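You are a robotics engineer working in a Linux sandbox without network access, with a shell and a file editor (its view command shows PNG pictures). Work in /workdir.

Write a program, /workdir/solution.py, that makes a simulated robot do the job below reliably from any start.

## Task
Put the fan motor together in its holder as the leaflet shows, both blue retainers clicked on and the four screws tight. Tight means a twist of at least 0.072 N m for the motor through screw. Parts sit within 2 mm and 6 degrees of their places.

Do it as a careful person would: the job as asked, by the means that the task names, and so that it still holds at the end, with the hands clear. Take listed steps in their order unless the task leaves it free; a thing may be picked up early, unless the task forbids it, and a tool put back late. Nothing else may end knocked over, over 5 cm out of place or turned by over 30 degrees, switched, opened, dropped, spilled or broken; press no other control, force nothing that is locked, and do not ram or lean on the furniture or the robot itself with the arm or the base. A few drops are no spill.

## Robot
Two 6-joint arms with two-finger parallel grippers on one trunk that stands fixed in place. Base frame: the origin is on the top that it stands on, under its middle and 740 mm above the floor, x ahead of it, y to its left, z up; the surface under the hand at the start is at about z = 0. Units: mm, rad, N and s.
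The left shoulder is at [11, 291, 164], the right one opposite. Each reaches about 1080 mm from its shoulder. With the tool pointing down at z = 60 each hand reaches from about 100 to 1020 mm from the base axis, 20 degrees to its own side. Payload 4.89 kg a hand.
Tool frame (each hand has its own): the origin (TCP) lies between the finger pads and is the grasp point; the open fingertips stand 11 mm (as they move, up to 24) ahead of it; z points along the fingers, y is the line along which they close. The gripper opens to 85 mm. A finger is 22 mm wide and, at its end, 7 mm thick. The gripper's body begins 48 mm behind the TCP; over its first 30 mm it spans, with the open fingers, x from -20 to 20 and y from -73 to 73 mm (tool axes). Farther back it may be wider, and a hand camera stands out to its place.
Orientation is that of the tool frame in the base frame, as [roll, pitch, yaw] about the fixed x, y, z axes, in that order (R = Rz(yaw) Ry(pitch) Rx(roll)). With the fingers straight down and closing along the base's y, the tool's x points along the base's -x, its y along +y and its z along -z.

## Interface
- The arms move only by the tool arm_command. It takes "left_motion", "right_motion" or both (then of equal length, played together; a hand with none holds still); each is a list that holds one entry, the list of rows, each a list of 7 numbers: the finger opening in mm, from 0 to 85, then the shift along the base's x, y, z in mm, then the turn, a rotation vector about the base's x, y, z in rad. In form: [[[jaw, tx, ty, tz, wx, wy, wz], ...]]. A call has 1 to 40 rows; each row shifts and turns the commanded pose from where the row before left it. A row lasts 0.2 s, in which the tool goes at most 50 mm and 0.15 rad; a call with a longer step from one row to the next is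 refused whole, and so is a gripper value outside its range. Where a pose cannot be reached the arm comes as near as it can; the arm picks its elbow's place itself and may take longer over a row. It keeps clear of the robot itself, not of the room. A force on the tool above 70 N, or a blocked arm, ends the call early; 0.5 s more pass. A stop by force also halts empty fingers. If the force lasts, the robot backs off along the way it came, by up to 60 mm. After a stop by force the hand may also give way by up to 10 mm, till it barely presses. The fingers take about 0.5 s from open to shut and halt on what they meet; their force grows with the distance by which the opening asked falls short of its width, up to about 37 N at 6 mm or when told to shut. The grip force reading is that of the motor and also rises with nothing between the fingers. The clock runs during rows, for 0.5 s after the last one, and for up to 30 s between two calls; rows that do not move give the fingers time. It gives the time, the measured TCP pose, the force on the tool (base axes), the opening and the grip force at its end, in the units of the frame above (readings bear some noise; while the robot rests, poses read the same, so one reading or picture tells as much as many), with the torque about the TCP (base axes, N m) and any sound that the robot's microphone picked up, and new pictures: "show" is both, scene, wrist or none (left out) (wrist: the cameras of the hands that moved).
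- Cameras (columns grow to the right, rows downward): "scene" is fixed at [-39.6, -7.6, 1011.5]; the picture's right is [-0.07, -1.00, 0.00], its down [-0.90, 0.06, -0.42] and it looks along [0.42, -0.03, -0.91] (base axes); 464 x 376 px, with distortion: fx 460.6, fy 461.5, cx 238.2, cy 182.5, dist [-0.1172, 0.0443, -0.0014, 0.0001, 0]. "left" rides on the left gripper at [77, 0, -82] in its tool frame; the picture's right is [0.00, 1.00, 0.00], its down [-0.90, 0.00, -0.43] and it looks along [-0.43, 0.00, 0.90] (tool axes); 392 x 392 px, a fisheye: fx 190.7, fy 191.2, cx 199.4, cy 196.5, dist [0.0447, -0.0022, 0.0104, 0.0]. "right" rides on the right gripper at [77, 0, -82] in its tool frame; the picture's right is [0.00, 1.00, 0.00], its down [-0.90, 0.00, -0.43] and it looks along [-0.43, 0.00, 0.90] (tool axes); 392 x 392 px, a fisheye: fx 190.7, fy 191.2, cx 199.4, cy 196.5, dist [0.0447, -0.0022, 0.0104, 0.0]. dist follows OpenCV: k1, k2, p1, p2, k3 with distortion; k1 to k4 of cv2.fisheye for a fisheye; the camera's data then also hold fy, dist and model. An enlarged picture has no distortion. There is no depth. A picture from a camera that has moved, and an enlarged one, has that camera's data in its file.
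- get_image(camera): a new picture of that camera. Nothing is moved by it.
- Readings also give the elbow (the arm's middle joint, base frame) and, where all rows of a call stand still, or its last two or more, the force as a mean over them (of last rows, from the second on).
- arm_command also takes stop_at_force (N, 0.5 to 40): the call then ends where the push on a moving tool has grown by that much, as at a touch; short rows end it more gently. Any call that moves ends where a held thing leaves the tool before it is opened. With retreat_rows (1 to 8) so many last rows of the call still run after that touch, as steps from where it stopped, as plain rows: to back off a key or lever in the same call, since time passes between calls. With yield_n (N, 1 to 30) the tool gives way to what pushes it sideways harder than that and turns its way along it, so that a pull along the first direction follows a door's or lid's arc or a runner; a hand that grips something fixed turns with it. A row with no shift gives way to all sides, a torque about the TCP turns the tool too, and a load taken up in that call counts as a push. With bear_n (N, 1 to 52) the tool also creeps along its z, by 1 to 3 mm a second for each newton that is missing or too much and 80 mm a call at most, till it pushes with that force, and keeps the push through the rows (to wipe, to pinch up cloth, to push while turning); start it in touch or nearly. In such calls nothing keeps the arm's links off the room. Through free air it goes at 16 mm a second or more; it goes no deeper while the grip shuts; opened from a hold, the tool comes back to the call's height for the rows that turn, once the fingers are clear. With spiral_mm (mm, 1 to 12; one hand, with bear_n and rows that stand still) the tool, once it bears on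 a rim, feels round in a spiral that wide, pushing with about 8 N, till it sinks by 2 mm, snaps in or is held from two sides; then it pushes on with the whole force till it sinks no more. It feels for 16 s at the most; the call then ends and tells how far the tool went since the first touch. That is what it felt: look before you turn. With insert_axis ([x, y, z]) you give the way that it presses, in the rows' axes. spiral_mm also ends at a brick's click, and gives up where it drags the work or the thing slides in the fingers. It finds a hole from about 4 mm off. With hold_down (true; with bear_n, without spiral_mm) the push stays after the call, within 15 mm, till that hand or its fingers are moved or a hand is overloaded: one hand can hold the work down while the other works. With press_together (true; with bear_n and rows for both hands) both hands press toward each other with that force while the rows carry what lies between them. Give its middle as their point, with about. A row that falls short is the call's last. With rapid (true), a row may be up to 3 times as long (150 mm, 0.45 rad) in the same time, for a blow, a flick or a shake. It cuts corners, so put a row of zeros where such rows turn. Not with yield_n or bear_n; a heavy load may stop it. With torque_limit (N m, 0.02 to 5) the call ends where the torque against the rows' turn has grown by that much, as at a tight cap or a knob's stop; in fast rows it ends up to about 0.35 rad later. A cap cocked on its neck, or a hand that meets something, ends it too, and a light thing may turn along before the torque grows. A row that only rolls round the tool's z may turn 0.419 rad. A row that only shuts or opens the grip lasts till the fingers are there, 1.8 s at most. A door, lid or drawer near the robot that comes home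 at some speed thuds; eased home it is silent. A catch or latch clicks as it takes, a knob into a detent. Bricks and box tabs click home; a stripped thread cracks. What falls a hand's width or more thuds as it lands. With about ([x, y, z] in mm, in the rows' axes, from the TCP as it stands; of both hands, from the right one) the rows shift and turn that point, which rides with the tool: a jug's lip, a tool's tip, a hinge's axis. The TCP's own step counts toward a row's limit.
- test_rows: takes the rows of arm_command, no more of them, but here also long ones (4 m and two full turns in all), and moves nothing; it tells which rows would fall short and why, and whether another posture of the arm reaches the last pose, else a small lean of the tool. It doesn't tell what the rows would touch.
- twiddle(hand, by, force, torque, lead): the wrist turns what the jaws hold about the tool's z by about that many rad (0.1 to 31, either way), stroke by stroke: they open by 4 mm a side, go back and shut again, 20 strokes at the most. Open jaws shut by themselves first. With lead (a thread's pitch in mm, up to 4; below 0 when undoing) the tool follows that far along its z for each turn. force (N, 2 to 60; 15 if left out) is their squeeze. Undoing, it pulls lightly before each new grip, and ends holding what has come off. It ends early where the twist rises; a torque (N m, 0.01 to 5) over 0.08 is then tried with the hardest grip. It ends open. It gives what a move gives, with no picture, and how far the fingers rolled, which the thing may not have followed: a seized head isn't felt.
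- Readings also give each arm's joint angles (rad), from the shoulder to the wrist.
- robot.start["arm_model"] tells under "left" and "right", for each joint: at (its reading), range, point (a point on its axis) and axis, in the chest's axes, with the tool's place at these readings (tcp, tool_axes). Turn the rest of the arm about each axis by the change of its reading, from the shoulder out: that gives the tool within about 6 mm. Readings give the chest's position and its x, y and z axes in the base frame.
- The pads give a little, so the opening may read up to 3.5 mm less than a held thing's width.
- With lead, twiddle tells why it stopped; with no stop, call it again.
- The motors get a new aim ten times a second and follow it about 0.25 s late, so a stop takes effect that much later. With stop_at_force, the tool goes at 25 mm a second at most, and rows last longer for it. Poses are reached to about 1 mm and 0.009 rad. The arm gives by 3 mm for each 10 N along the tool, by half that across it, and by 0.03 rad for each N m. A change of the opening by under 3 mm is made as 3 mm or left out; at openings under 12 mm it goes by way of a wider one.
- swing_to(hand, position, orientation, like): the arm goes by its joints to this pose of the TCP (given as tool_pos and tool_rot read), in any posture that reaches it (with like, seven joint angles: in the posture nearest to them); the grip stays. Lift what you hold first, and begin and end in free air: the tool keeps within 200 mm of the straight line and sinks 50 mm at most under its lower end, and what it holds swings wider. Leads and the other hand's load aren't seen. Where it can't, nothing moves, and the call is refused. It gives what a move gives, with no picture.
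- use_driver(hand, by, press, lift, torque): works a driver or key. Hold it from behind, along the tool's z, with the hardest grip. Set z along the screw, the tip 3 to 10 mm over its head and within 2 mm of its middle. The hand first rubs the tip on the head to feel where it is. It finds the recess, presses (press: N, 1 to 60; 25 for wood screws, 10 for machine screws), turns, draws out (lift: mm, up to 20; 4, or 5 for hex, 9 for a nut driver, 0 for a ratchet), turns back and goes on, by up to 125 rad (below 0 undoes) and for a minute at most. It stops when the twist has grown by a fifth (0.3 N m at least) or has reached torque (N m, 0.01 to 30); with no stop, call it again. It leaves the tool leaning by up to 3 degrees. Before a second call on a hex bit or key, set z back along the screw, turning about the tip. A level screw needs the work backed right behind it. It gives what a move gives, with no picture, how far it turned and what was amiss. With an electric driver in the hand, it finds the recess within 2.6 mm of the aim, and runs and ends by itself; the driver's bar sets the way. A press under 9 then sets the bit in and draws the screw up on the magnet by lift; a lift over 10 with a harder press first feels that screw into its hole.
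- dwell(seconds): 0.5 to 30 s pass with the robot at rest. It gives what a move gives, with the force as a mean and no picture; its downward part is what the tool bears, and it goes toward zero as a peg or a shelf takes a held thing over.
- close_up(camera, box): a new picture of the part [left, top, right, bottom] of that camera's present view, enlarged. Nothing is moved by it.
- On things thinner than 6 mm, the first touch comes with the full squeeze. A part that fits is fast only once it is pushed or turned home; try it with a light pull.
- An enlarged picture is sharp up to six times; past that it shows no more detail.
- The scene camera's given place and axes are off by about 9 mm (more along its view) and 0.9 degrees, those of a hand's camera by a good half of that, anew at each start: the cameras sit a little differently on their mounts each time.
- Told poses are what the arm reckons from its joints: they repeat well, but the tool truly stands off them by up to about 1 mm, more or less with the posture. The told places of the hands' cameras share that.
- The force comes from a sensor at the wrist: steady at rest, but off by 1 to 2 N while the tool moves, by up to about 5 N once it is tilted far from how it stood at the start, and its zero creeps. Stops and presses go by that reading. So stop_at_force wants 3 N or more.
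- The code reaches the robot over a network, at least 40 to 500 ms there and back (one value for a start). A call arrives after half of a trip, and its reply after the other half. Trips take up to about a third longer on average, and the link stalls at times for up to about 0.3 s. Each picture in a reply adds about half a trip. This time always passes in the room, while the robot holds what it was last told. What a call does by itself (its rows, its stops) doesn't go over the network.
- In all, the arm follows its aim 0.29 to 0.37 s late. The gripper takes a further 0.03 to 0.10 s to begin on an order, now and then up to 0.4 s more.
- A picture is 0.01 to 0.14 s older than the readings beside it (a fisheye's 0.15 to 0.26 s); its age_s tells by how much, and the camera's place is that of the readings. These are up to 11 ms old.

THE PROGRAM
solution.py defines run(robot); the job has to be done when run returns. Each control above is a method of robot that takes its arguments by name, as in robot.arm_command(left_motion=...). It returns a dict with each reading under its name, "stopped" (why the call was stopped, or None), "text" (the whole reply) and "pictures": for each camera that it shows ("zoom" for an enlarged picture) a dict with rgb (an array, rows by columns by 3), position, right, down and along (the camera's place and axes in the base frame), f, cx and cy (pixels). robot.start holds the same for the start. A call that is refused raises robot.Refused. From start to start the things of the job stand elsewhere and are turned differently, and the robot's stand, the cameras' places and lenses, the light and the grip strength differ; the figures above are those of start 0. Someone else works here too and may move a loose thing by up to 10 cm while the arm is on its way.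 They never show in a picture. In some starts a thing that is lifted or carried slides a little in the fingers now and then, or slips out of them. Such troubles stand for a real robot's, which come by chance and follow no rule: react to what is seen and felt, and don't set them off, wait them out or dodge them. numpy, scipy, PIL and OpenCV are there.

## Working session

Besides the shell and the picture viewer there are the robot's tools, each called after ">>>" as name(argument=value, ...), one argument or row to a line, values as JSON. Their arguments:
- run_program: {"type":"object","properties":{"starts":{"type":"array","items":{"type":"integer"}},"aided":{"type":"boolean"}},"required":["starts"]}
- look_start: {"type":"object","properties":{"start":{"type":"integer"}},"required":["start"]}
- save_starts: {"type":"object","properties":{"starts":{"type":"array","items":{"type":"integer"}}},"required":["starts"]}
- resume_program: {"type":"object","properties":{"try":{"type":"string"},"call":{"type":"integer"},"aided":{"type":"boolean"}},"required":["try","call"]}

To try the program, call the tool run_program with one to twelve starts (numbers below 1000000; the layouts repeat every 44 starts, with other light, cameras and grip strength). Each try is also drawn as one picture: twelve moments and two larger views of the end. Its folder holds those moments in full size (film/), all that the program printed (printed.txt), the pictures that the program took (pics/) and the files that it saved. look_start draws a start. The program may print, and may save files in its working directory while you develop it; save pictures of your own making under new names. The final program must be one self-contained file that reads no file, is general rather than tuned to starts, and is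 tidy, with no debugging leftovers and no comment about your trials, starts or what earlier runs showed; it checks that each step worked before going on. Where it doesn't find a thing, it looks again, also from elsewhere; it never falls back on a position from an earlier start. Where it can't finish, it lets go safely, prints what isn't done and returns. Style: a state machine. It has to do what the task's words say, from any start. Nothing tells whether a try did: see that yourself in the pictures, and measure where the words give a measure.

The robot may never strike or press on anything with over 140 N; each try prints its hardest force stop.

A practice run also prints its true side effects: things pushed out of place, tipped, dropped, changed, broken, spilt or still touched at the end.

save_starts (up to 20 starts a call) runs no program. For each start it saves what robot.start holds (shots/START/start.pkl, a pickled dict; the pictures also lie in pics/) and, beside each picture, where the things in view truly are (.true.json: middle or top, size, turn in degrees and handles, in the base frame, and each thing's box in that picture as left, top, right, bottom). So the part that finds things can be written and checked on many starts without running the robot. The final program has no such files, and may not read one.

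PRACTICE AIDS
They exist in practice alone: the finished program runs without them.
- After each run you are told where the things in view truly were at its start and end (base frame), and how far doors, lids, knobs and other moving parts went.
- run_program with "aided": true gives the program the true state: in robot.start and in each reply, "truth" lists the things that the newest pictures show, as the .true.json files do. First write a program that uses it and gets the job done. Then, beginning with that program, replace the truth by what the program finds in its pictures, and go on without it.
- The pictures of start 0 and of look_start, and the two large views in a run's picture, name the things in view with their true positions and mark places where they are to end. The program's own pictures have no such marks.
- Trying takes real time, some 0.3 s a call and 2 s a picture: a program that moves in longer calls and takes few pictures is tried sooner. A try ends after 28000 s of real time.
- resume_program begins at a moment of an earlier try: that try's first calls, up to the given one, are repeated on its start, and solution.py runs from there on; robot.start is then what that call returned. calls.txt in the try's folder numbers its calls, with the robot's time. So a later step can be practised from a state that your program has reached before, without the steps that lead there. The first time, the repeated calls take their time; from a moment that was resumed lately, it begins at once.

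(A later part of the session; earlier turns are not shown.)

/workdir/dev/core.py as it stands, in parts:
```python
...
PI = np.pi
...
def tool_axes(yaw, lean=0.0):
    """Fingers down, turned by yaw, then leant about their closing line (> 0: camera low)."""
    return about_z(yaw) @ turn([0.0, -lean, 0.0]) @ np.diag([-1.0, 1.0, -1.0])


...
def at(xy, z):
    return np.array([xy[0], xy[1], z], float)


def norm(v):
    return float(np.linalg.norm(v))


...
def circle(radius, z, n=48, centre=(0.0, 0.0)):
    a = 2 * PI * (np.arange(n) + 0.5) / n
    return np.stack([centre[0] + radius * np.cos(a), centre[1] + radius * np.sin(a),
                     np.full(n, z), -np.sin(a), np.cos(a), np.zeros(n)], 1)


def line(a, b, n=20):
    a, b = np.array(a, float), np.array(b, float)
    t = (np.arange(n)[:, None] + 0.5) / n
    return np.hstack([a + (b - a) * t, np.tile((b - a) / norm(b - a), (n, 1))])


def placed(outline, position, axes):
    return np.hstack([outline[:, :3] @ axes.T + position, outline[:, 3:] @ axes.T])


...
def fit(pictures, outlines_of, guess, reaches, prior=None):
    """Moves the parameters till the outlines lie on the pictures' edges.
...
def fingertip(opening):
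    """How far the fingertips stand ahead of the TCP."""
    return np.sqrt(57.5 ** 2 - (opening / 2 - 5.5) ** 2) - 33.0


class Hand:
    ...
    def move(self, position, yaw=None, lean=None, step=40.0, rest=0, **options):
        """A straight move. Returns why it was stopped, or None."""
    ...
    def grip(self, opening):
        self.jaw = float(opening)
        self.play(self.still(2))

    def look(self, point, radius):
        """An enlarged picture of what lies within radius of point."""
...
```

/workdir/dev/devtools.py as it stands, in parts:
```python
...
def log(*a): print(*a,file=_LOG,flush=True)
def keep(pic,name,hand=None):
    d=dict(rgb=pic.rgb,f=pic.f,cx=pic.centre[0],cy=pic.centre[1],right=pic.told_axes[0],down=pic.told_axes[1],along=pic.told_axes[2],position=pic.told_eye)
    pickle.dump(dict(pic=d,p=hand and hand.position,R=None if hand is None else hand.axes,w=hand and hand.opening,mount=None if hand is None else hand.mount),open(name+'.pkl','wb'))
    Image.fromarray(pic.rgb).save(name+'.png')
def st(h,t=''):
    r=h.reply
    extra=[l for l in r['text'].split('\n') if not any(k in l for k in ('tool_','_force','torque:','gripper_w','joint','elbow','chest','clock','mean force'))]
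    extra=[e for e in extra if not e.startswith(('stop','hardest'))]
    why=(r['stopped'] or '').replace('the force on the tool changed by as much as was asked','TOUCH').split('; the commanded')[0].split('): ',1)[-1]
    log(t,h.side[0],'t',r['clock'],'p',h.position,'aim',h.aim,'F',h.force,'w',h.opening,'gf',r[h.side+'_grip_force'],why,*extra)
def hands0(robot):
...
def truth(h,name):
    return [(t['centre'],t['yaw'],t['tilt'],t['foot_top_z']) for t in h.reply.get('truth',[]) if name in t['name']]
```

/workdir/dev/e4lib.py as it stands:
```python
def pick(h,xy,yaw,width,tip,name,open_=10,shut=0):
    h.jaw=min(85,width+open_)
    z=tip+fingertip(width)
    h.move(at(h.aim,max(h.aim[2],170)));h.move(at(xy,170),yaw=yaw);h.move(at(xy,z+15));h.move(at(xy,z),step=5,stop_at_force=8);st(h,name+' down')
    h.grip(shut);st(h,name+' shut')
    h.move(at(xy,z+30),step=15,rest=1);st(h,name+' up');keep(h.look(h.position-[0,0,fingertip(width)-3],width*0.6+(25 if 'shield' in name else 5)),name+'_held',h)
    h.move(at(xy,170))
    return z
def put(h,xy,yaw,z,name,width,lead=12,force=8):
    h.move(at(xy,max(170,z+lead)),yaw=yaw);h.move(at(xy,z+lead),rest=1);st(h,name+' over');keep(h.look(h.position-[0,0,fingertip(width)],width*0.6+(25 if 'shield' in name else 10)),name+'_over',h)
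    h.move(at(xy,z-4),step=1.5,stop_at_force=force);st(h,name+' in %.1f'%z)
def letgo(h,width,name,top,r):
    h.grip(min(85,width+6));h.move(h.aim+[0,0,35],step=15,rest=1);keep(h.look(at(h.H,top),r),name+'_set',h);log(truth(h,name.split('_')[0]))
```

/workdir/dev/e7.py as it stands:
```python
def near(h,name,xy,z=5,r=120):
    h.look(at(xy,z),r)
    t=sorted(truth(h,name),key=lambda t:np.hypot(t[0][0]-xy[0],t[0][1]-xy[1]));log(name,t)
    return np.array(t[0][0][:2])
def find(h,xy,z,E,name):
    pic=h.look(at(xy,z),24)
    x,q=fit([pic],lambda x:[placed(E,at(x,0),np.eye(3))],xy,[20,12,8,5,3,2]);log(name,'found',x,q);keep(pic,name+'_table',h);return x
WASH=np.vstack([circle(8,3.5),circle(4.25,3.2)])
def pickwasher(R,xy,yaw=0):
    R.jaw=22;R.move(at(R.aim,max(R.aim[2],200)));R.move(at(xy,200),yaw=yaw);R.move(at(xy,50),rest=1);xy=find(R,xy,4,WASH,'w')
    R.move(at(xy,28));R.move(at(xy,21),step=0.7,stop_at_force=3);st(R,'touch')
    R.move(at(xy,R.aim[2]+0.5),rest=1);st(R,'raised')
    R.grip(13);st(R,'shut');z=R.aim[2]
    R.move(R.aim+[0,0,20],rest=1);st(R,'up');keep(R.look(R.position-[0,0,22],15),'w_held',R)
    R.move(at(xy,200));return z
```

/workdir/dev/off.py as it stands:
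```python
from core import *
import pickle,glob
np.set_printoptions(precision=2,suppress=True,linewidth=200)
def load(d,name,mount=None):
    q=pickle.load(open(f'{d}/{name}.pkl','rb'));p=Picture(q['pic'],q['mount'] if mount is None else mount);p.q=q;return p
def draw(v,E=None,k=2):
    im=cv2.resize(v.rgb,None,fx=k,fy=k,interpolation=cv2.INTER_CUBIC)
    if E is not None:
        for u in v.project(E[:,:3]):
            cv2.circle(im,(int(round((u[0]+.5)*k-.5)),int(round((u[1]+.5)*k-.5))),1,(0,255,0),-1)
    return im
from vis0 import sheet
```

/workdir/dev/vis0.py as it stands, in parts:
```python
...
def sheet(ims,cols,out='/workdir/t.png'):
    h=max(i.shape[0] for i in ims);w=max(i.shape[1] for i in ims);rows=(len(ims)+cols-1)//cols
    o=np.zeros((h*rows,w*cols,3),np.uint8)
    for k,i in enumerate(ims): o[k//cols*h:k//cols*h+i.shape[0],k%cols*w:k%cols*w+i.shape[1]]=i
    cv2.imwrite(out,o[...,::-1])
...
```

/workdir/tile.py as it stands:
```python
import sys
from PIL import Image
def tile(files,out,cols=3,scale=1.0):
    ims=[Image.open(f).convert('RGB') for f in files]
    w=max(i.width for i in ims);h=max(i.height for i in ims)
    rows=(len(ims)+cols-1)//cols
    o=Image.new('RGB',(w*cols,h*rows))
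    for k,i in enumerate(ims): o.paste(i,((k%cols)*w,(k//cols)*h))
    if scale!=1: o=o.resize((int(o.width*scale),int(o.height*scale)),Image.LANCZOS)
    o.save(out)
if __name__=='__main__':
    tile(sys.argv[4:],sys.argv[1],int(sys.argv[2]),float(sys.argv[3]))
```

```bash
cd /workdir; D=runs/012_start0; cat $D/log.txt | cut -c1-260; python3 tile.py t.png 4 1 $D/ret_p2.png $D/w_held.png $D/washer_over.png $D/washer_set.png $D/stator_over.png $D/stator_set.png $D/rotor_a.png $D/rotor_b.png; tail -2 $D/calls.txt
```

```text
g r t 173.1 p [320.3 -25.2 100.4] aim [320.3 -25.2 100.4] F [ 0.1  0.4 -0.2] w 11.5 gf 0.1 
touch r t 177.2 p [320.6 -25.4  81.5] aim [320.6 -25.4  81.5] F [0.1 0.  0.9] w 11.5 gf 0.1 TOUCH
bear 10 r t 179.5 p [320.7 -25.3  81.3] aim [320.6 -25.4  81.5] F [-1.7  0.4 10.5] w 11.5 gf 0.1 
bear 20 r t 182.0 p [320.3 -24.6  81.1] aim [320.6 -25.4  81.5] F [-4.3 -3.3 21.5] w 12.0 gf 1.3 
bear 30 r t 184.4 p [320.1 -25.3  80. ] aim [320.6 -25.4  81.5] F [-6.  -2.9 29. ] w 12.4 gf 1.9  heard: snap
bear 40 r t 186.8 p [320.1 -25.1  79.9] aim [320.6 -25.4  81.5] F [-8.3 -4.3 39.4] w 12.9 gf 3.5 
bear 50 r t 189.1 p [320.  -25.3  80. ] aim [320.6 -25.4  81.5] F [-10.5  -7.8  50.5] w 10.8 gf 10.3 
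[([156.0, -300.0, 5.0], 89.0, 0, [0.0, 11.0]), ([320.0, -24.0, 51.0], -120.0, 0, [45.0, 56.0])]
touch r t 196.3 p [320.1 -25.   80.3] aim [320.1 -25.   80.3] F [-0.1  0.1  0.8] w 12.0 gf 0.0 TOUCH
w found [ 183.25 -193.36] 0.84375
touch r t 207.4 p [ 183.6 -193.9   24.1] aim [ 183.6 -193.9   24.1] F [0.1 0.1 0.9] w 22.1 gf 0.0 TOUCH
raised r t 209.0 p [ 183.6 -193.9   24.1] aim [ 183.25 -193.36   24.6 ] F [0.3 0.  0.7] w 22.1 gf 0.2 
shut r t 211.1 p [ 182.7 -193.3   24.9] aim [ 183.25 -193.36   24.6 ] F [0.3 0.1 0.2] w 15.6 gf 17.0 
up r t 212.6 p [ 182.3 -193.3   44.8] aim [ 183.25 -193.36   44.6 ] F [ 0.1 -0.1 -0.1] w 15.6 gf 17.3 
washer over r t 219.7 p [319.4 -25.2  90.2] aim [320.26 -25.18  90.1 ] F [0.  0.1 0.4] w 15.6 gf 17.1 
washer in 78.1 r t 223.3 p [319.8 -25.   80.3] aim [319.8 -25.   80.3] F [-0.2 -0.3  0.5] w 15.6 gf 16.9 TOUCH
[([320.0, -25.0, 56.0], -96.0, 0, [54.0, 58.0]), ([315.0, -348.0, 2.0], -104.0, 0, [0.0, 4.0])]
stator down l t 238.4 p [261.2 199.6  35.6] aim [261.3  200.1   35.54] F [-0.1  0.1 -0.4] w 74.3 gf 0.0 
stator shut l t 240.3 p [260.9 199.8  35.7] aim [261.3  200.1   35.54] F [-0.3 -0.4 -0.1] w 62.1 gf 36.8 
stator up l t 242.3 p [261.1 200.2  65.4] aim [261.3  200.1   65.54] F [-0.3  0.3 -5.6] w 62.1 gf 37.0 
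stator over l t 249.1 p [319.9 -26.   97. ] aim [319.7  -25.21  96.54] F [-1.4  0.3 -5.1] w 62.1 gf 37.0 
stator in 84.5 l t 253.4 p [319.6 -25.5  84.8] aim [319.6 -25.5  84.8] F [-0.1 -0.3 -3.3] w 62.1 gf 36.9 TOUCH
[([320.0, -25.0, 70.0], 180.0, 0, [49.0, 91.0])]
[([377.0, 213.0, 78.0], 143.0, 7, [-3.0, 158.0])]
151 267.9 s arm_command
152 268.4 s close_up
```

View /workdir/t.png

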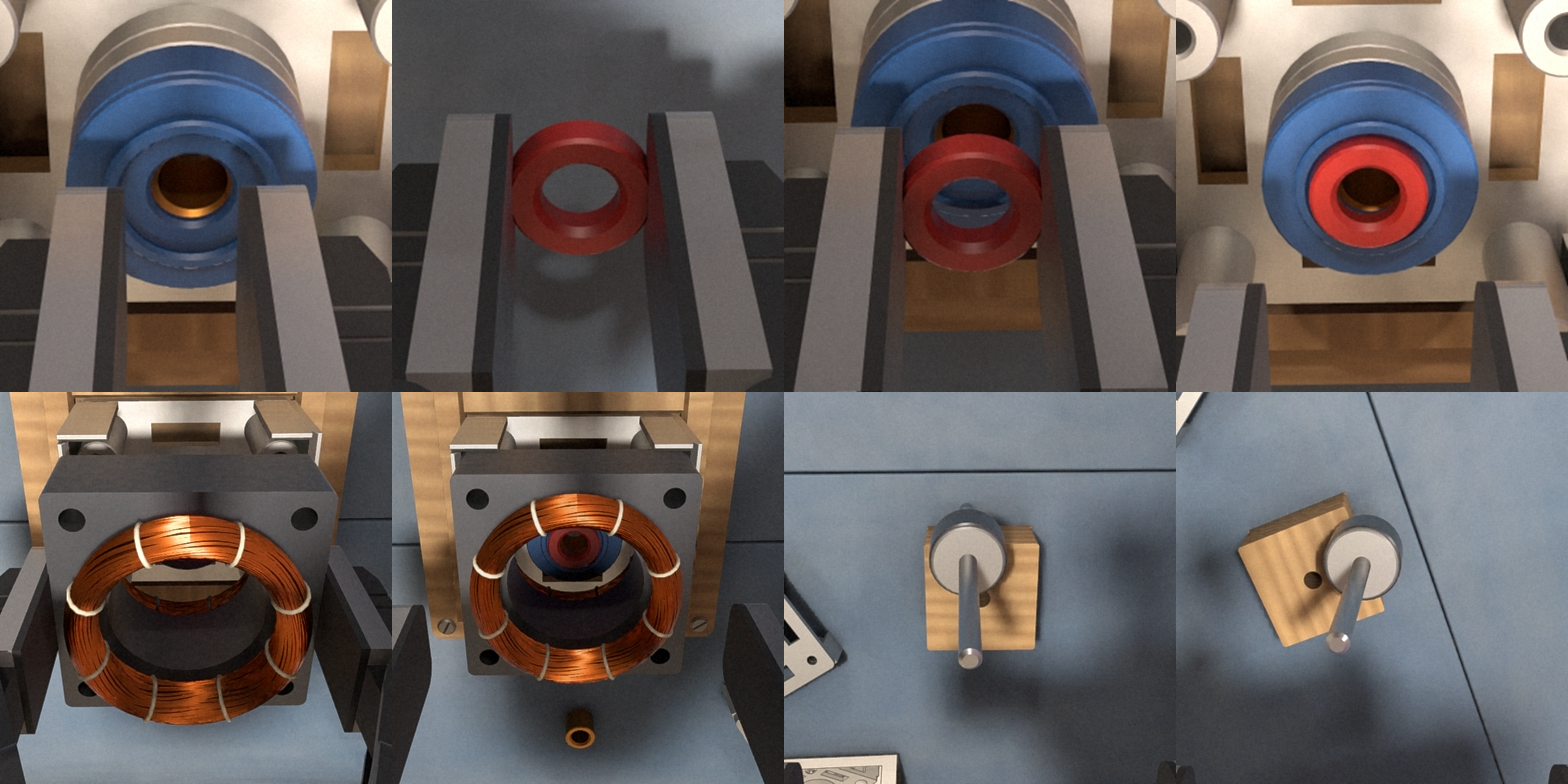

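```bash
cd /workdir/dev
ls ../runs/007_start0 | grep -v png | tr '\n' ' '; cat > m3.py <<'EOF'
from off import *
def axes_along(d):
    d=d/norm(d);a=np.cross([0,1,0.01],d);a/=norm(a);return np.stack([a,np.cross(d,a),d],1)
def flanks(eye,a,b,r,n=12):
    d=(b-a)/norm(b-a);v=eye-a;v=v-d*(v@d);D=norm(v);v/=D;s=np.cross(d,v);c=r/D
    return np.vstack([line(a+o,b+o,n) for o in (r*(c*v+k*np.sqrt(1-c*c)*s) for k in (1,-1))])
def rotor(eye,x):
    foot=x[:3];d=np.array([x[3],x[4],1.]);d/=norm(d);A=axes_along(d)
    return np.vstack([flanks(eye,foot+d*76,foot+d*154,4),flanks(eye,foot+d*53,foot+d*70,17,6),placed(circle(x[5],x[6]),foot,A),placed(circle(x[7],156,16),foot,A)])
ps=[load('../runs/012_start0',n) for n in ('rotor_a','rotor_b')]
ims=[]
x0=np.array([367.5,213,0,0.12,0,16,72,3])
x,q=fit(ps,lambda x:[rotor(p.eye,x) for p in ps],x0,[8,5,3,2],prior=lambda x:[(x[2]-0.4)*10]);print(x,q)
sheet([draw(p,rotor(p.eye,x)) for p in ps],2)
EOF
python3 m3.py
```

```text
calls.txt drv0.pkl drv1.pkl drv2.pkl drv3.pkl drv4.pkl film grip10.pkl grip40.pkl grip85.pkl gripside.pkl leaf0.pkl leaf1.pkl log.txt pics printed.txt rot0.pkl rot1.pkl rot2.pkl scr0.pkl scr1.pkl solution.py stick0.pkl stick1.pkl [369.72 211.91   0.38   0.11  -0.01  15.78  71.39   3.57] 0.7
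```

View /workdir/t.png

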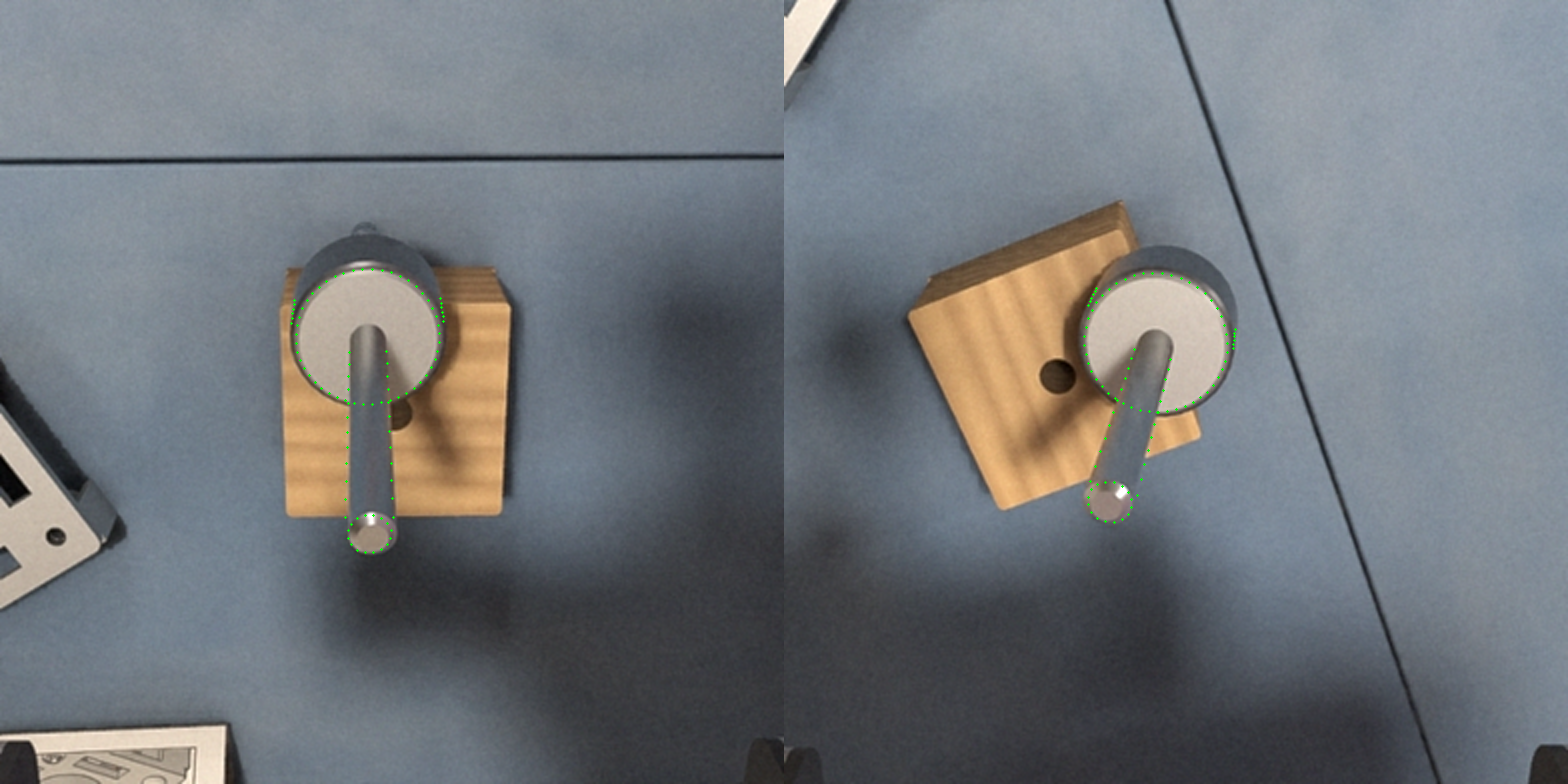

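```bash
cd /workdir/dev; cat > e9.py <<'EOF'
def run(robot):
    L,R=hands0(robot)
    L.H=L.H-[0.68,-1.13]
    log([k for k in robot.start.keys()])
    foot=np.array([369.72-0.68,211.9+1.13,0.4]);d=np.array([0.11,-0.01,1]);d/=norm(d)
    G=foot+d*136;lean=PI/4-0.11
    back=-tool_axes(0,lean)[:,2]
    L.jaw=24
    L.move(G+back*60+[0,0,60],yaw=0,lean=lean);L.move(G+back*45,rest=1);keep(L.look(foot+d*80,80),'r_before',L)
    L.move(G,step=5,stop_at_force=6);st(L,'at')
    L.grip(0);st(L,'shut');keep(L.look(foot+d*80,80),'r_shut',L)
    L.move(G+[-6,0,60],step=20,rest=1);st(L,'up')
    L.move(G+[-6,0,120],lean=PI/4,rest=2);st(L,'up')
    P=L.position
    keep(L.look(P-[0,0,60],110),'r_all',L);log(truth(L,'rotor'))
    keep(L.look(P-[0,0,74],28),'r_core',L);keep(L.look(P-[0,0,130],20),'r_tip',L);keep(L.look(P+[0,0,10],20),'r_top',L)
    L.move(at(L.H,136+120),rest=2);st(L,'over');P=L.position
    keep(L.look(P-[0,0,136],50),'r_over',L);log(truth(L,'rotor'))
    L.move(at(L.H,136+70),rest=2);st(L,'over2');P=L.position
    keep(L.look(P-[0,0,80],60),'r_over2',L);log(truth(L,'rotor'))
EOF
cat core.py devtools.py e4lib.py e7.py e9.py > ../solution.py
```

```text
(no output)
```

>>> resume_program(
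  try="012_start0",
  call=152,
  aided=true,
)

```text
start 0: the program ran to its end; ended at 298 s after 19 calls; force stops 0; side effects: motor rotor is still touched; picture: runs/013_start0/film.png
truly, at the start (base frame, mm): rear end shield middle [160.0, -6.0, 17.0], turned 100.0 degrees; wound stator middle [261.0, 200.0, 21.0], turned 173.0 degrees; front end shield middle [437.0, 94.0, 18.0], turned 31.0 degrees; motor rotor middle [377.0, 213.0, 78.0], turned 143.0 degrees; black spacer sleeve middle [234.0, -220.0, 5.0], turned 45.0 degrees; oil felt ring middle [229.0, -64.0, 5.0], turned -110.0 degrees; bronze bush middle [165.0, -142.0, 6.0], turned -128.0 degrees; red thrust washer middle [183.0, -193.0, 2.0], turned -98.0 degrees; oil felt ring middle [267.0, 92.0, 5.0], turned 158.0 degrees; bronze bush middle [448.0, -21.0, 6.0], turned 33.0 degrees; red thrust washer middle [315.0, -348.0, 2.0], turned -104.0 degrees; blue bearing retainer middle [156.0, -300.0, 5.0], turned 89.0 degrees; blue bearing retainer middle [382.0, -115.0, 5.0], turned -115.0 degrees; motor through screw middle [410.0, -190.0, 30.0], turned -90.0 degrees; motor through screw middle [410.0, -220.0, 30.0], turned -90.0 degrees; motor through screw middle [410.0, -250.0, 30.0], turned -90.0 degrees
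truly, at the end (base frame, mm): rear end shield middle [320.0, -25.0, 47.0], turned 90.0 degrees; wound stator middle [320.0, -25.0, 70.0], turned 180.0 degrees; front end shield middle [437.0, 94.0, 18.0], turned 31.0 degrees; motor rotor middle [320.0, -26.0, 149.0], turned 143.0 degrees; black spacer sleeve middle [234.0, -220.0, 5.0], turned 45.0 degrees; red thrust washer middle [320.0, -25.0, 56.0], turned -96.0 degrees; oil felt ring middle [267.0, 92.0, 5.0], turned 158.0 degrees; bronze bush middle [448.0, -21.0, 6.0], turned 33.0 degrees; red thrust washer middle [315.0, -348.0, 2.0], turned -104.0 degrees; blue bearing retainer middle [156.0, -300.0, 5.0], turned 89.0 degrees; blue bearing retainer middle [320.0, -25.0, 51.0], turned -120.0 degrees; electric cross screwdriver middle [419.0, -385.0, 159.0], turned -90.0 degrees; way bar (green end pushed in: it drives in; red: o middle [414.0, -385.0, 108.0], slid to 5.0 (shut -5.0, open 5.0); leaflet middle [624.0, -37.0, 133.0], turned -88.0 degrees
truly, parts that move: way bar (green end pushed in: it drives in; red: o slides from -5 (shut) to 5 (open) mm: 5 at the start, 5 to 5 on the way, 5 at the end
```

```bash
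cd /workdir; D=runs/013_start0; cat $D/log.txt | cut -c1-900; python3 tile.py t.png 4 1 $D/r_before.png $D/r_shut.png $D/r_all.png $D/r_core.png $D/r_tip.png $D/r_top.png $D/r_over.png $D/r_over2.png; tail -2 $D/calls.txt
```

```text
['stopped', 'text', 'clock', 'left_tool_pos', 'left_tool_rot', 'left_ft_force', 'left_wrist_torque', 'left_gripper_width', 'left_grip_force', 'left_joint angles', 'left_elbow', 'right_tool_pos', 'right_tool_rot', 'right_ft_force', 'right_wrist_torque', 'right_gripper_width', 'right_grip_force', 'right_joint angles', 'right_elbow', 'chest position', 'chest axes', '3.34 times; it has an f, cx and cy of its own', 'truth', 'pictures', 'arm_model']
at l t 280.6 p [382.6 211.8 134.6] aim [383.91 211.68 135.58] F [0.5 1.3 1.1] w 23.9 gf 0.1 
shut l t 282.5 p [382.5 212.  134.6] aim [383.91 211.68 135.58] F [0.4 1.5 1.4] w 7.6 gf 37.0 
up l t 285.5 p [376.7 212.  194.9] aim [377.91 211.68 195.58] F [ 0.3  1.  -2.4] w 7.6 gf 37.1 
up l t 287.5 p [376.8 211.3 255.2] aim [377.91 211.68 255.58] F [ 0.2  1.2 -2.5] w 7.6 gf 37.0 
[([378.0, 211.0, 198.0], 143.0, 1, [120.0, 276.0])]
over l t 293.8 p [318.6 -25.4 255.3] aim [319.7  -25.21 256.  ] F [-0.2  1.5 -2.1] w 7.6 gf 36.0 
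[([320.0, -26.0, 198.0], 143.0, 1, [120.0, 277.0])]
over2 l t 296.8 p [318.7 -25.4 205.8] aim [319.7  -25.21 206.  ] F [ 0.1  2.5 -2.1] w 7.6 gf 36.4 
[([320.0, -26.0, 149.0], 143.0, 1, [70.0, 227.0])]
170 296.8 s arm_command
171 297.3 s close_up
```

View /workdir/t.png

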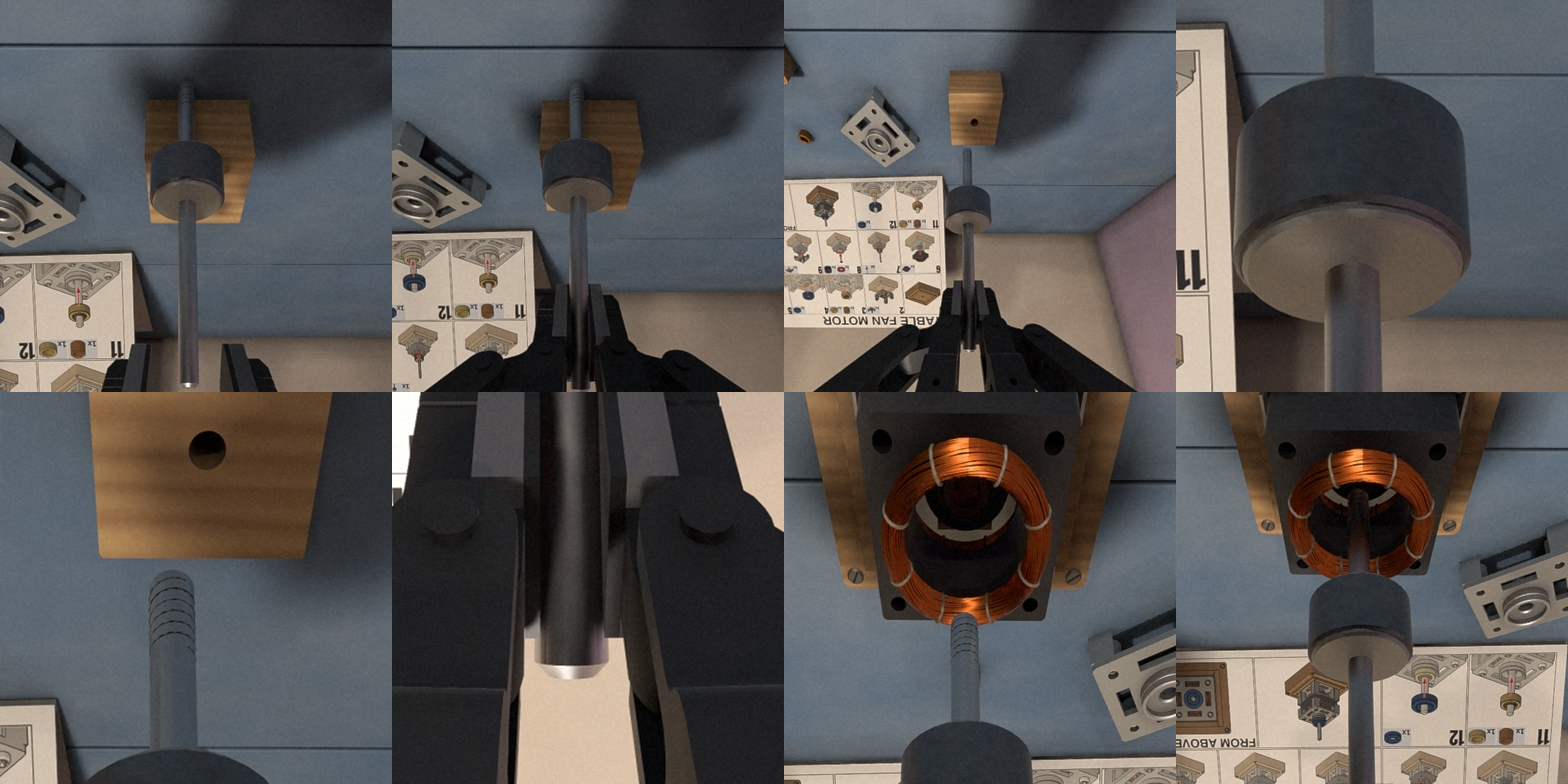

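```bash
cd /workdir/dev; cat > m4.py <<'EOF'
from off import *
def axes_along(d):
    d=d/norm(d);a=np.cross([0,1,0.01],d);a/=norm(a);return np.stack([a,np.cross(d,a),d],1)
def flanks(eye,a,b,r,n=12):
    d=(b-a)/norm(b-a);v=eye-a;v=v-d*(v@d);D=norm(v);v/=D;s=np.cross(d,v);c=r/D
    return np.vstack([line(a+o,b+o,n) for o in (r*(c*v+k*np.sqrt(1-c*c)*s) for k in (1,-1))])
def arc(eye,c,d,r,a0,a1,n=16):
    v=eye-c;v=v-d*(v@d);v/=norm(v);s=np.cross(d,v);a=np.linspace(a0,a1,n)[:,None]
    return np.hstack([c+r*(np.cos(a)*v+np.sin(a)*s),-np.sin(a)*v+np.cos(a)*s])
def rotor(eye,x,g):
    foot=x[:3];d=np.array([x[3],x[4],1.]);d/=norm(d);P=lambda s:foot+d*s
    return np.vstack([flanks(eye,P(76),P(104),4),flanks(eye,P(15),P(34),4,6),flanks(eye,P(54),P(69),17,10),
      arc(eye,P(g[0]),d,17,-1.2,1.2),arc(eye,P(g[1]),d,g[2],-2.4,2.4,30),arc(eye,P(g[3]),d,3.6,-1,1,6),arc(eye,P(g[4]),d,4,-.6,.6,6),arc(eye,P(72),d,4,-1,1,6)])
D='../runs/013_start0'
ps=[load(D,n) for n in ('r_core','r_tip','r_top')]
P=ps[0].q['p'];print(P)
g=np.array([52.5,72,15.8,1,155])
x0=np.array([P[0]+.7,P[1]-1.1,P[2]-135.5,0,0,*g])
x,q=fit(ps,lambda x:[rotor(p.eye,x,x[5:]) for p in ps],x0,[12,8,5,3,2],prior=lambda x:(x[5:]-g)*0.5);print(x[:3],x[3:5]*1000,x[5:],q)
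sheet([draw(p,rotor(p.eye,x,x[5:]),1.33) for p in ps],3)
g=x[5:]
for n in ('r_core','r_all','r_over2','r_over','r_shut'):
    p=load(D,n);P=p.q['p']
    x0=np.array([P[0]+.7,P[1]-1.1,P[2]-135.5,0,0]) if n!='r_shut' else np.array([369.7,211.9,0.4,.11,0])
    y,q=fit([p],lambda x:[rotor(p.eye,x,g)],x0,[8,5,3,2]);print(n,y[:3],y[:3]-P,y[3:]*1000,q)
EOF
python3 m4.py
```

```text
[376.8 211.3 255.2]
[376.45 209.25 122.2 ] [-5.68  6.74] [ 51.5   70.86  15.8   -0.54 151.79] 0.30833333333333335
r_core [376.49 209.23 122.27] [  -0.31   -2.07 -132.93] [-7.41  7.17] 0.65
r_all [376.65 209.21 122.04] [  -0.15   -2.09 -133.16] [-4.3   4.19] 0.9
r_over2 [318.66 -27.69  72.56] [  -0.04   -2.29 -133.24] [-1.34  6.72] 0.8083333333333333
r_over [318.5  -27.44 122.25] [  -0.1    -2.04 -133.05] [-2.71  7.56] 0.3
r_shut [367.   210.88   2.81] [ -15.5    -1.12 -131.79] [118.69  -2.39] 0.85
```

View /workdir/t.png

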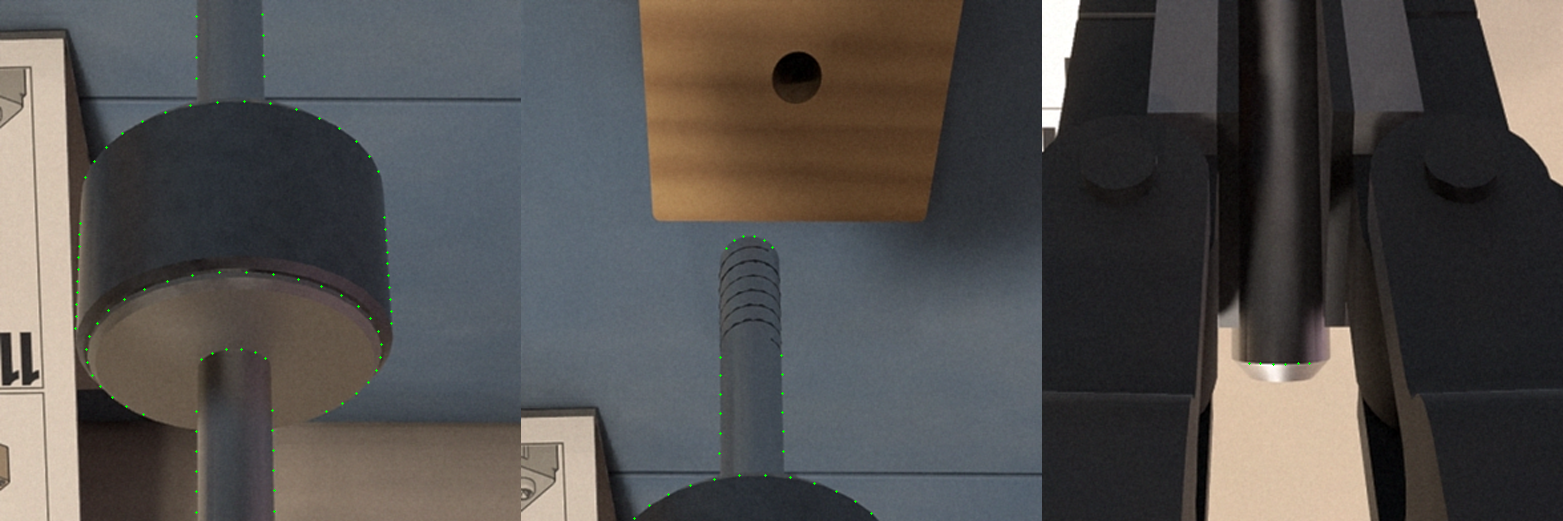

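```bash
cd /workdir/dev; cat > e10.py <<'EOF'
def shaft(h,name):
    pic=h.look(at(h.H,163),14);keep(pic,name,h)
    E=circle(2.7,162.5,24)
    x,q=fit([pic],lambda x:[placed(E,at(x,0),np.eye(3))],h.H,[12,8,5,3,2]);log(name,'shaft top',x,q);return x
def thread(h,xy,z,name,end,width):
    h.move(at(h.aim,240));h.move(at(xy,240),yaw=0);h.move(at(xy,z+163+12),rest=1);st(h,name+' over');keep(h.look(h.position-[0,0,fingertip(width)+5],width*0.6+16),name+'_over',h)
    h.move(at(xy,z+163-14),step=1.5,stop_at_force=5);st(h,name+' on')
    h.move(at(xy,z+end),step=4,stop_at_force=5);st(h,name+' down')
    h.grip(width+5);h.move(at(h.aim,200),step=20,rest=1);keep(h.look(at(h.H,90),25),name+'_set',h);log(truth(h,name),truth(h,'rotor'))
def run(robot):
    L,R=hands0(robot)
    L.jaw=0
    xy=L.aim[:2]+[1.7,1.35]
    L.move(at(xy,200),rest=1);st(L,'corr')
    L.move(at(xy,170),step=1.5,stop_at_force=6);st(L,'in');log(truth(L,'rotor'))
    L.move(at(xy,135),step=3,stop_at_force=6);st(L,'in2');keep(L.look(at(L.H,80),40),'r_in',L);log(truth(L,'rotor'))
    L.grip(24);st(L,'open');L.move(L.aim-tool_axes(0,L.lean)[:,2]*50,step=15);L.move(L.aim+[0,0,80],lean=0);keep(L.look(at(L.H,100),50),'r_set',L);log(truth(L,'rotor'))
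    L.move([420,330,330])
    R.jaw=40;R.move(at(R.H,330));R.move(at(R.H,215),rest=1);top=shaft(R,'top1')
    R.move(at(R.H,240))
    pick2=lambda h,*a,**k:pick(h,*a,**k)
    R.move([234,-220,240]);z=pick(R,[234.3,-220.2],0,14,5,'sleeve');thread(R,top,z,'sleeve',90,14)
    R.move(at(R.H,215),rest=1);top=shaft(R,'top2');R.move(at(R.H,240));R.move([315,-348,260])
    z=pickwasher(R,np.array([315.,-348]));R.move(at(R.aim,260));thread(R,top,z,'washer',94,16)
    R.move(at(R.H,215),rest=1);top=shaft(R,'top3');R.move(at(R.H,240));R.move([437,94,240])
    z=pick(R,[437.2,94.1],0.541,30,27,'front_shield',8)
    R.move(at(R.aim,240));R.move(at(top,240),yaw=0);R.move(at(top,z+150),rest=1);st(R,'over');keep(R.look(R.position-[0,0,35],50),'front_over',R)
    R.move(at(top,z+125),step=1.5,stop_at_force=6);st(R,'on');keep(R.look(R.position-[0,0,35],50),'front_on',R)
    R.move(at(R.H,z+90),step=4,stop_at_force=6);st(R,'mid');keep(R.look(R.position-[0,0,35],50),'front_mid',R)
    R.move(at(R.H,z+70),step=1.5,stop_at_force=10);st(R,'down %.1f'%z);keep(R.look(R.position-[0,0,35],50),'front_down',R)
    R.grip(37);R.move(at(R.aim,205),step=20,rest=1);keep(R.look(at(R.H,100),50),'front_set',R);log(truth(R,'front'),truth(R,'rotor'))
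EOF
cat core.py devtools.py e4lib.py e7.py e10.py > ../solution.py
```

```text
(no output)
```

>>> resume_program(
  try="013_start0",
  call=171,
  aided=true,
)

```text
start 0: the program ran to its end; ended at 457 s after 84 calls; force stops 0; side effects: none; picture: runs/014_start0/film.png
truly, at the start (base frame, mm): rear end shield middle [160.0, -6.0, 17.0], turned 100.0 degrees; wound stator middle [261.0, 200.0, 21.0], turned 173.0 degrees; front end shield middle [437.0, 94.0, 18.0], turned 31.0 degrees; motor rotor middle [377.0, 213.0, 78.0], turned 143.0 degrees; black spacer sleeve middle [234.0, -220.0, 5.0], turned 45.0 degrees; oil felt ring middle [229.0, -64.0, 5.0], turned -110.0 degrees; bronze bush middle [165.0, -142.0, 6.0], turned -128.0 degrees; red thrust washer middle [183.0, -193.0, 2.0], turned -98.0 degrees; oil felt ring middle [267.0, 92.0, 5.0], turned 158.0 degrees; bronze bush middle [448.0, -21.0, 6.0], turned 33.0 degrees; red thrust washer middle [315.0, -348.0, 2.0], turned -104.0 degrees; blue bearing retainer middle [156.0, -300.0, 5.0], turned 89.0 degrees; blue bearing retainer middle [382.0, -115.0, 5.0], turned -115.0 degrees; motor through screw middle [410.0, -190.0, 30.0], turned -90.0 degrees; motor through screw middle [410.0, -220.0, 30.0], turned -90.0 degrees; motor through screw middle [410.0, -250.0, 30.0], turned -90.0 degrees
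truly, at the end (base frame, mm): rear end shield middle [320.0, -24.0, 47.0], turned 90.0 degrees; wound stator middle [320.0, -25.0, 70.0], turned -180.0 degrees; front end shield middle [320.0, -25.0, 94.0], turned 0.0 degrees; motor rotor middle [321.0, -25.0, 86.0], turned 143.0 degrees; black spacer sleeve middle [321.0, -24.0, 86.0], turned 48.0 degrees; red thrust washer middle [321.0, -24.0, 56.0], turned -91.0 degrees; oil felt ring middle [267.0, 92.0, 5.0], turned 158.0 degrees; bronze bush middle [448.0, -21.0, 6.0], turned 33.0 degrees; red thrust washer middle [321.0, -24.0, 93.0], turned -103.0 degrees; blue bearing retainer middle [156.0, -300.0, 5.0], turned 89.0 degrees; blue bearing retainer middle [320.0, -24.0, 51.0], turned -120.0 degrees; motor through screw middle [410.0, -190.0, 30.0], turned -90.0 degrees; motor through screw middle [410.0, -220.0, 30.0], turned -90.0 degrees; motor through screw middle [410.0, -250.0, 30.0], turned -90.0 degrees; motor through screw middle [410.0, -280.0, 30.0], turned -90.0 degrees; leaflet middle [624.0, -37.0, 133.0], turned -88.0 degrees
truly, parts that move: way bar (green end pushed in: it drives in; red: o slides from -5 (shut) to 5 (open) mm: 5 at the start, 5 to 5 on the way, 5 at the end; electric cross screwdriver shaft turns from 0 (shut) to 360 (open) degrees: -0 at the start, -0 to -0 on the way, -0 at the end
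```

```bash
cd /workdir; D=runs/014_start0; cat $D/log.txt | cut -c1-230; python3 tile.py t.png 5 0.8 $D/r_in.png $D/r_set.png $D/top1.png $D/sleeve_held.png $D/sleeve_over.png $D/sleeve_set.png $D/washer_over.png $D/washer_set.png $D/front_shield_held.png $D/front_over.png $D/front_on.png $D/front_mid.png $D/front_down.png $D/front_set.png $D/top3.png; tail -1 $D/calls.txt
```

```text
corr l t 301.4 p [320.1 -23.9 199.8] aim [320.3  -24.05 200.  ] F [ 0.4  1.5 -1.8] w 7.6 gf 36.8 
in l t 306.5 p [320.  -24.3 170.2] aim [320.3  -24.05 170.  ] F [-0.7  0.4 -1.6] w 7.6 gf 36.5 
[([321.0, -24.0, 113.0], 143.0, 1, [35.0, 191.0])]
in2 l t 309.8 p [320.1 -24.5 143.5] aim [320.1 -24.5 143.5] F [-0.2  1.7  0.4] w 7.6 gf 36.8 TOUCH
[([322.0, -24.0, 86.0], 143.0, 1, [8.0, 164.0])]
open l t 312.4 p [320.1 -24.5 143.5] aim [320.1 -24.5 143.5] F [0.1 1.9 0.5] w 23.7 gf 0.0 
[([321.0, -24.0, 86.0], 143.0, 0, [8.0, 164.0])]
top1 shaft top [321.25 -25.59] 0.20833333333333334
sleeve down r t 336.6 p [ 234.2 -220.6   29.5] aim [ 234.3  -220.2    29.48] F [0.2 0.  0.1] w 23.7 gf 0.0 
sleeve shut r t 338.4 p [ 234.  -220.6   29.5] aim [ 234.3  -220.2    29.48] F [0.1 0.3 0.2] w 13.6 gf 36.9 
sleeve up r t 340.1 p [ 233.4 -220.6   59.5] aim [ 234.3  -220.2    59.48] F [ 0.5  0.2 -0.3] w 13.6 gf 36.6 
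sleeve over r t 348.3 p [320.6 -25.9 204.6] aim [321.25 -25.59 204.48] F [0.6 0.5 0. ] w 13.6 gf 36.9 
sleeve on r t 353.9 p [320.8 -25.8 179.2] aim [321.25 -25.59 178.48] F [0.5 0.1 0.2] w 13.6 gf 36.0 
sleeve down r t 358.1 p [321.1 -25.8 120.6] aim [321.25 -25.59 119.48] F [0.2 0.4 0.2] w 13.6 gf 36.6 
[([321.0, -25.0, 86.0], 47.0, 0, [81.0, 91.0])] [([321.0, -25.0, 86.0], 143.0, 0, [8.0, 164.0])]
top2 shaft top [320.04 -24.91] 0.25
w found [ 315.39 -348.51] 0.7916666666666666
touch r t 380.8 p [ 315.  -349.    24.2] aim [ 315.  -349.    24.2] F [-0.3  0.3  0.3] w 22.3 gf 0.1 TOUCH
raised r t 382.4 p [ 315.  -349.    24.2] aim [ 315.39 -348.51   24.7 ] F [0.  0.3 0.2] w 22.3 gf 0.0 
shut r t 384.3 p [ 315.7 -348.8   24.4] aim [ 315.39 -348.51   24.7 ] F [0.  0.2 0. ] w 16.1 gf 17.2 
up r t 386.0 p [ 315.5 -348.9   44.5] aim [ 315.39 -348.51   44.7 ] F [ 0.1  0.2 -0.2] w 16.1 gf 17.7 
washer over r t 396.7 p [319.9 -25.1 199.4] aim [320.04 -24.91 199.7 ] F [0.  0.1 0.3] w 16.1 gf 17.4 
washer on r t 402.4 p [320.  -25.  173.9] aim [320.04 -24.91 173.7 ] F [0.2 0.  0.3] w 16.1 gf 17.4 
washer down r t 406.3 p [320.2 -24.8 119.8] aim [320.04 -24.91 118.7 ] F [ 0.1 -0.1  0.3] w 16.1 gf 17.5 
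[([321.0, -24.0, 56.0], -91.0, 0, [54.0, 58.0]), ([321.0, -24.0, 93.0], -103.0, 0, [91.0, 95.0])] [([321.0, -24.0, 86.0], 143.0, 0, [8.0, 164.0])]
top3 shaft top [320.84 -25.91] 0.25
front_shield down r t 425.1 p [436.6  93.8  51.3] aim [437.2   94.1   50.71] F [ 0.1 -0.3 -0.1] w 38.0 gf 0.0 
front_shield shut r t 426.9 p [436.5  93.8  51.4] aim [437.2   94.1   50.71] F [ 0.  -0.2  0. ] w 28.8 gf 36.2 
front_shield up r t 428.9 p [436.7  93.7  81.8] aim [437.2   94.1   80.71] F [ 0.   0.  -0.8] w 28.8 gf 36.7 
over r t 437.0 p [320.1 -26.  201.5] aim [320.84 -25.91 200.71] F [ 0.1 -0.1 -0.5] w 28.8 gf 36.9 
on r t 442.4 p [320.1 -25.8 176. ] aim [320.84 -25.91 175.71] F [ 0.3  0.  -0.4] w 28.8 gf 37.3 
mid r t 446.1 p [319.1 -25.5 141.2] aim [320.26 -25.18 140.71] F [ 0.5  0.2 -0.3] w 28.8 gf 36.6 
down 50.7 r t 450.9 p [319.4 -25.3 127.3] aim [319.4 -25.3 127.3] F [ 0.6 -0.1  1.3] w 28.8 gf 36.7 TOUCH
[([320.0, -25.0, 94.0], 0.0, 0, [76.0, 111.0])] [([321.0, -25.0, 86.0], 143.0, 0, [8.0, 164.0])]
255 456.3 s close_up
```

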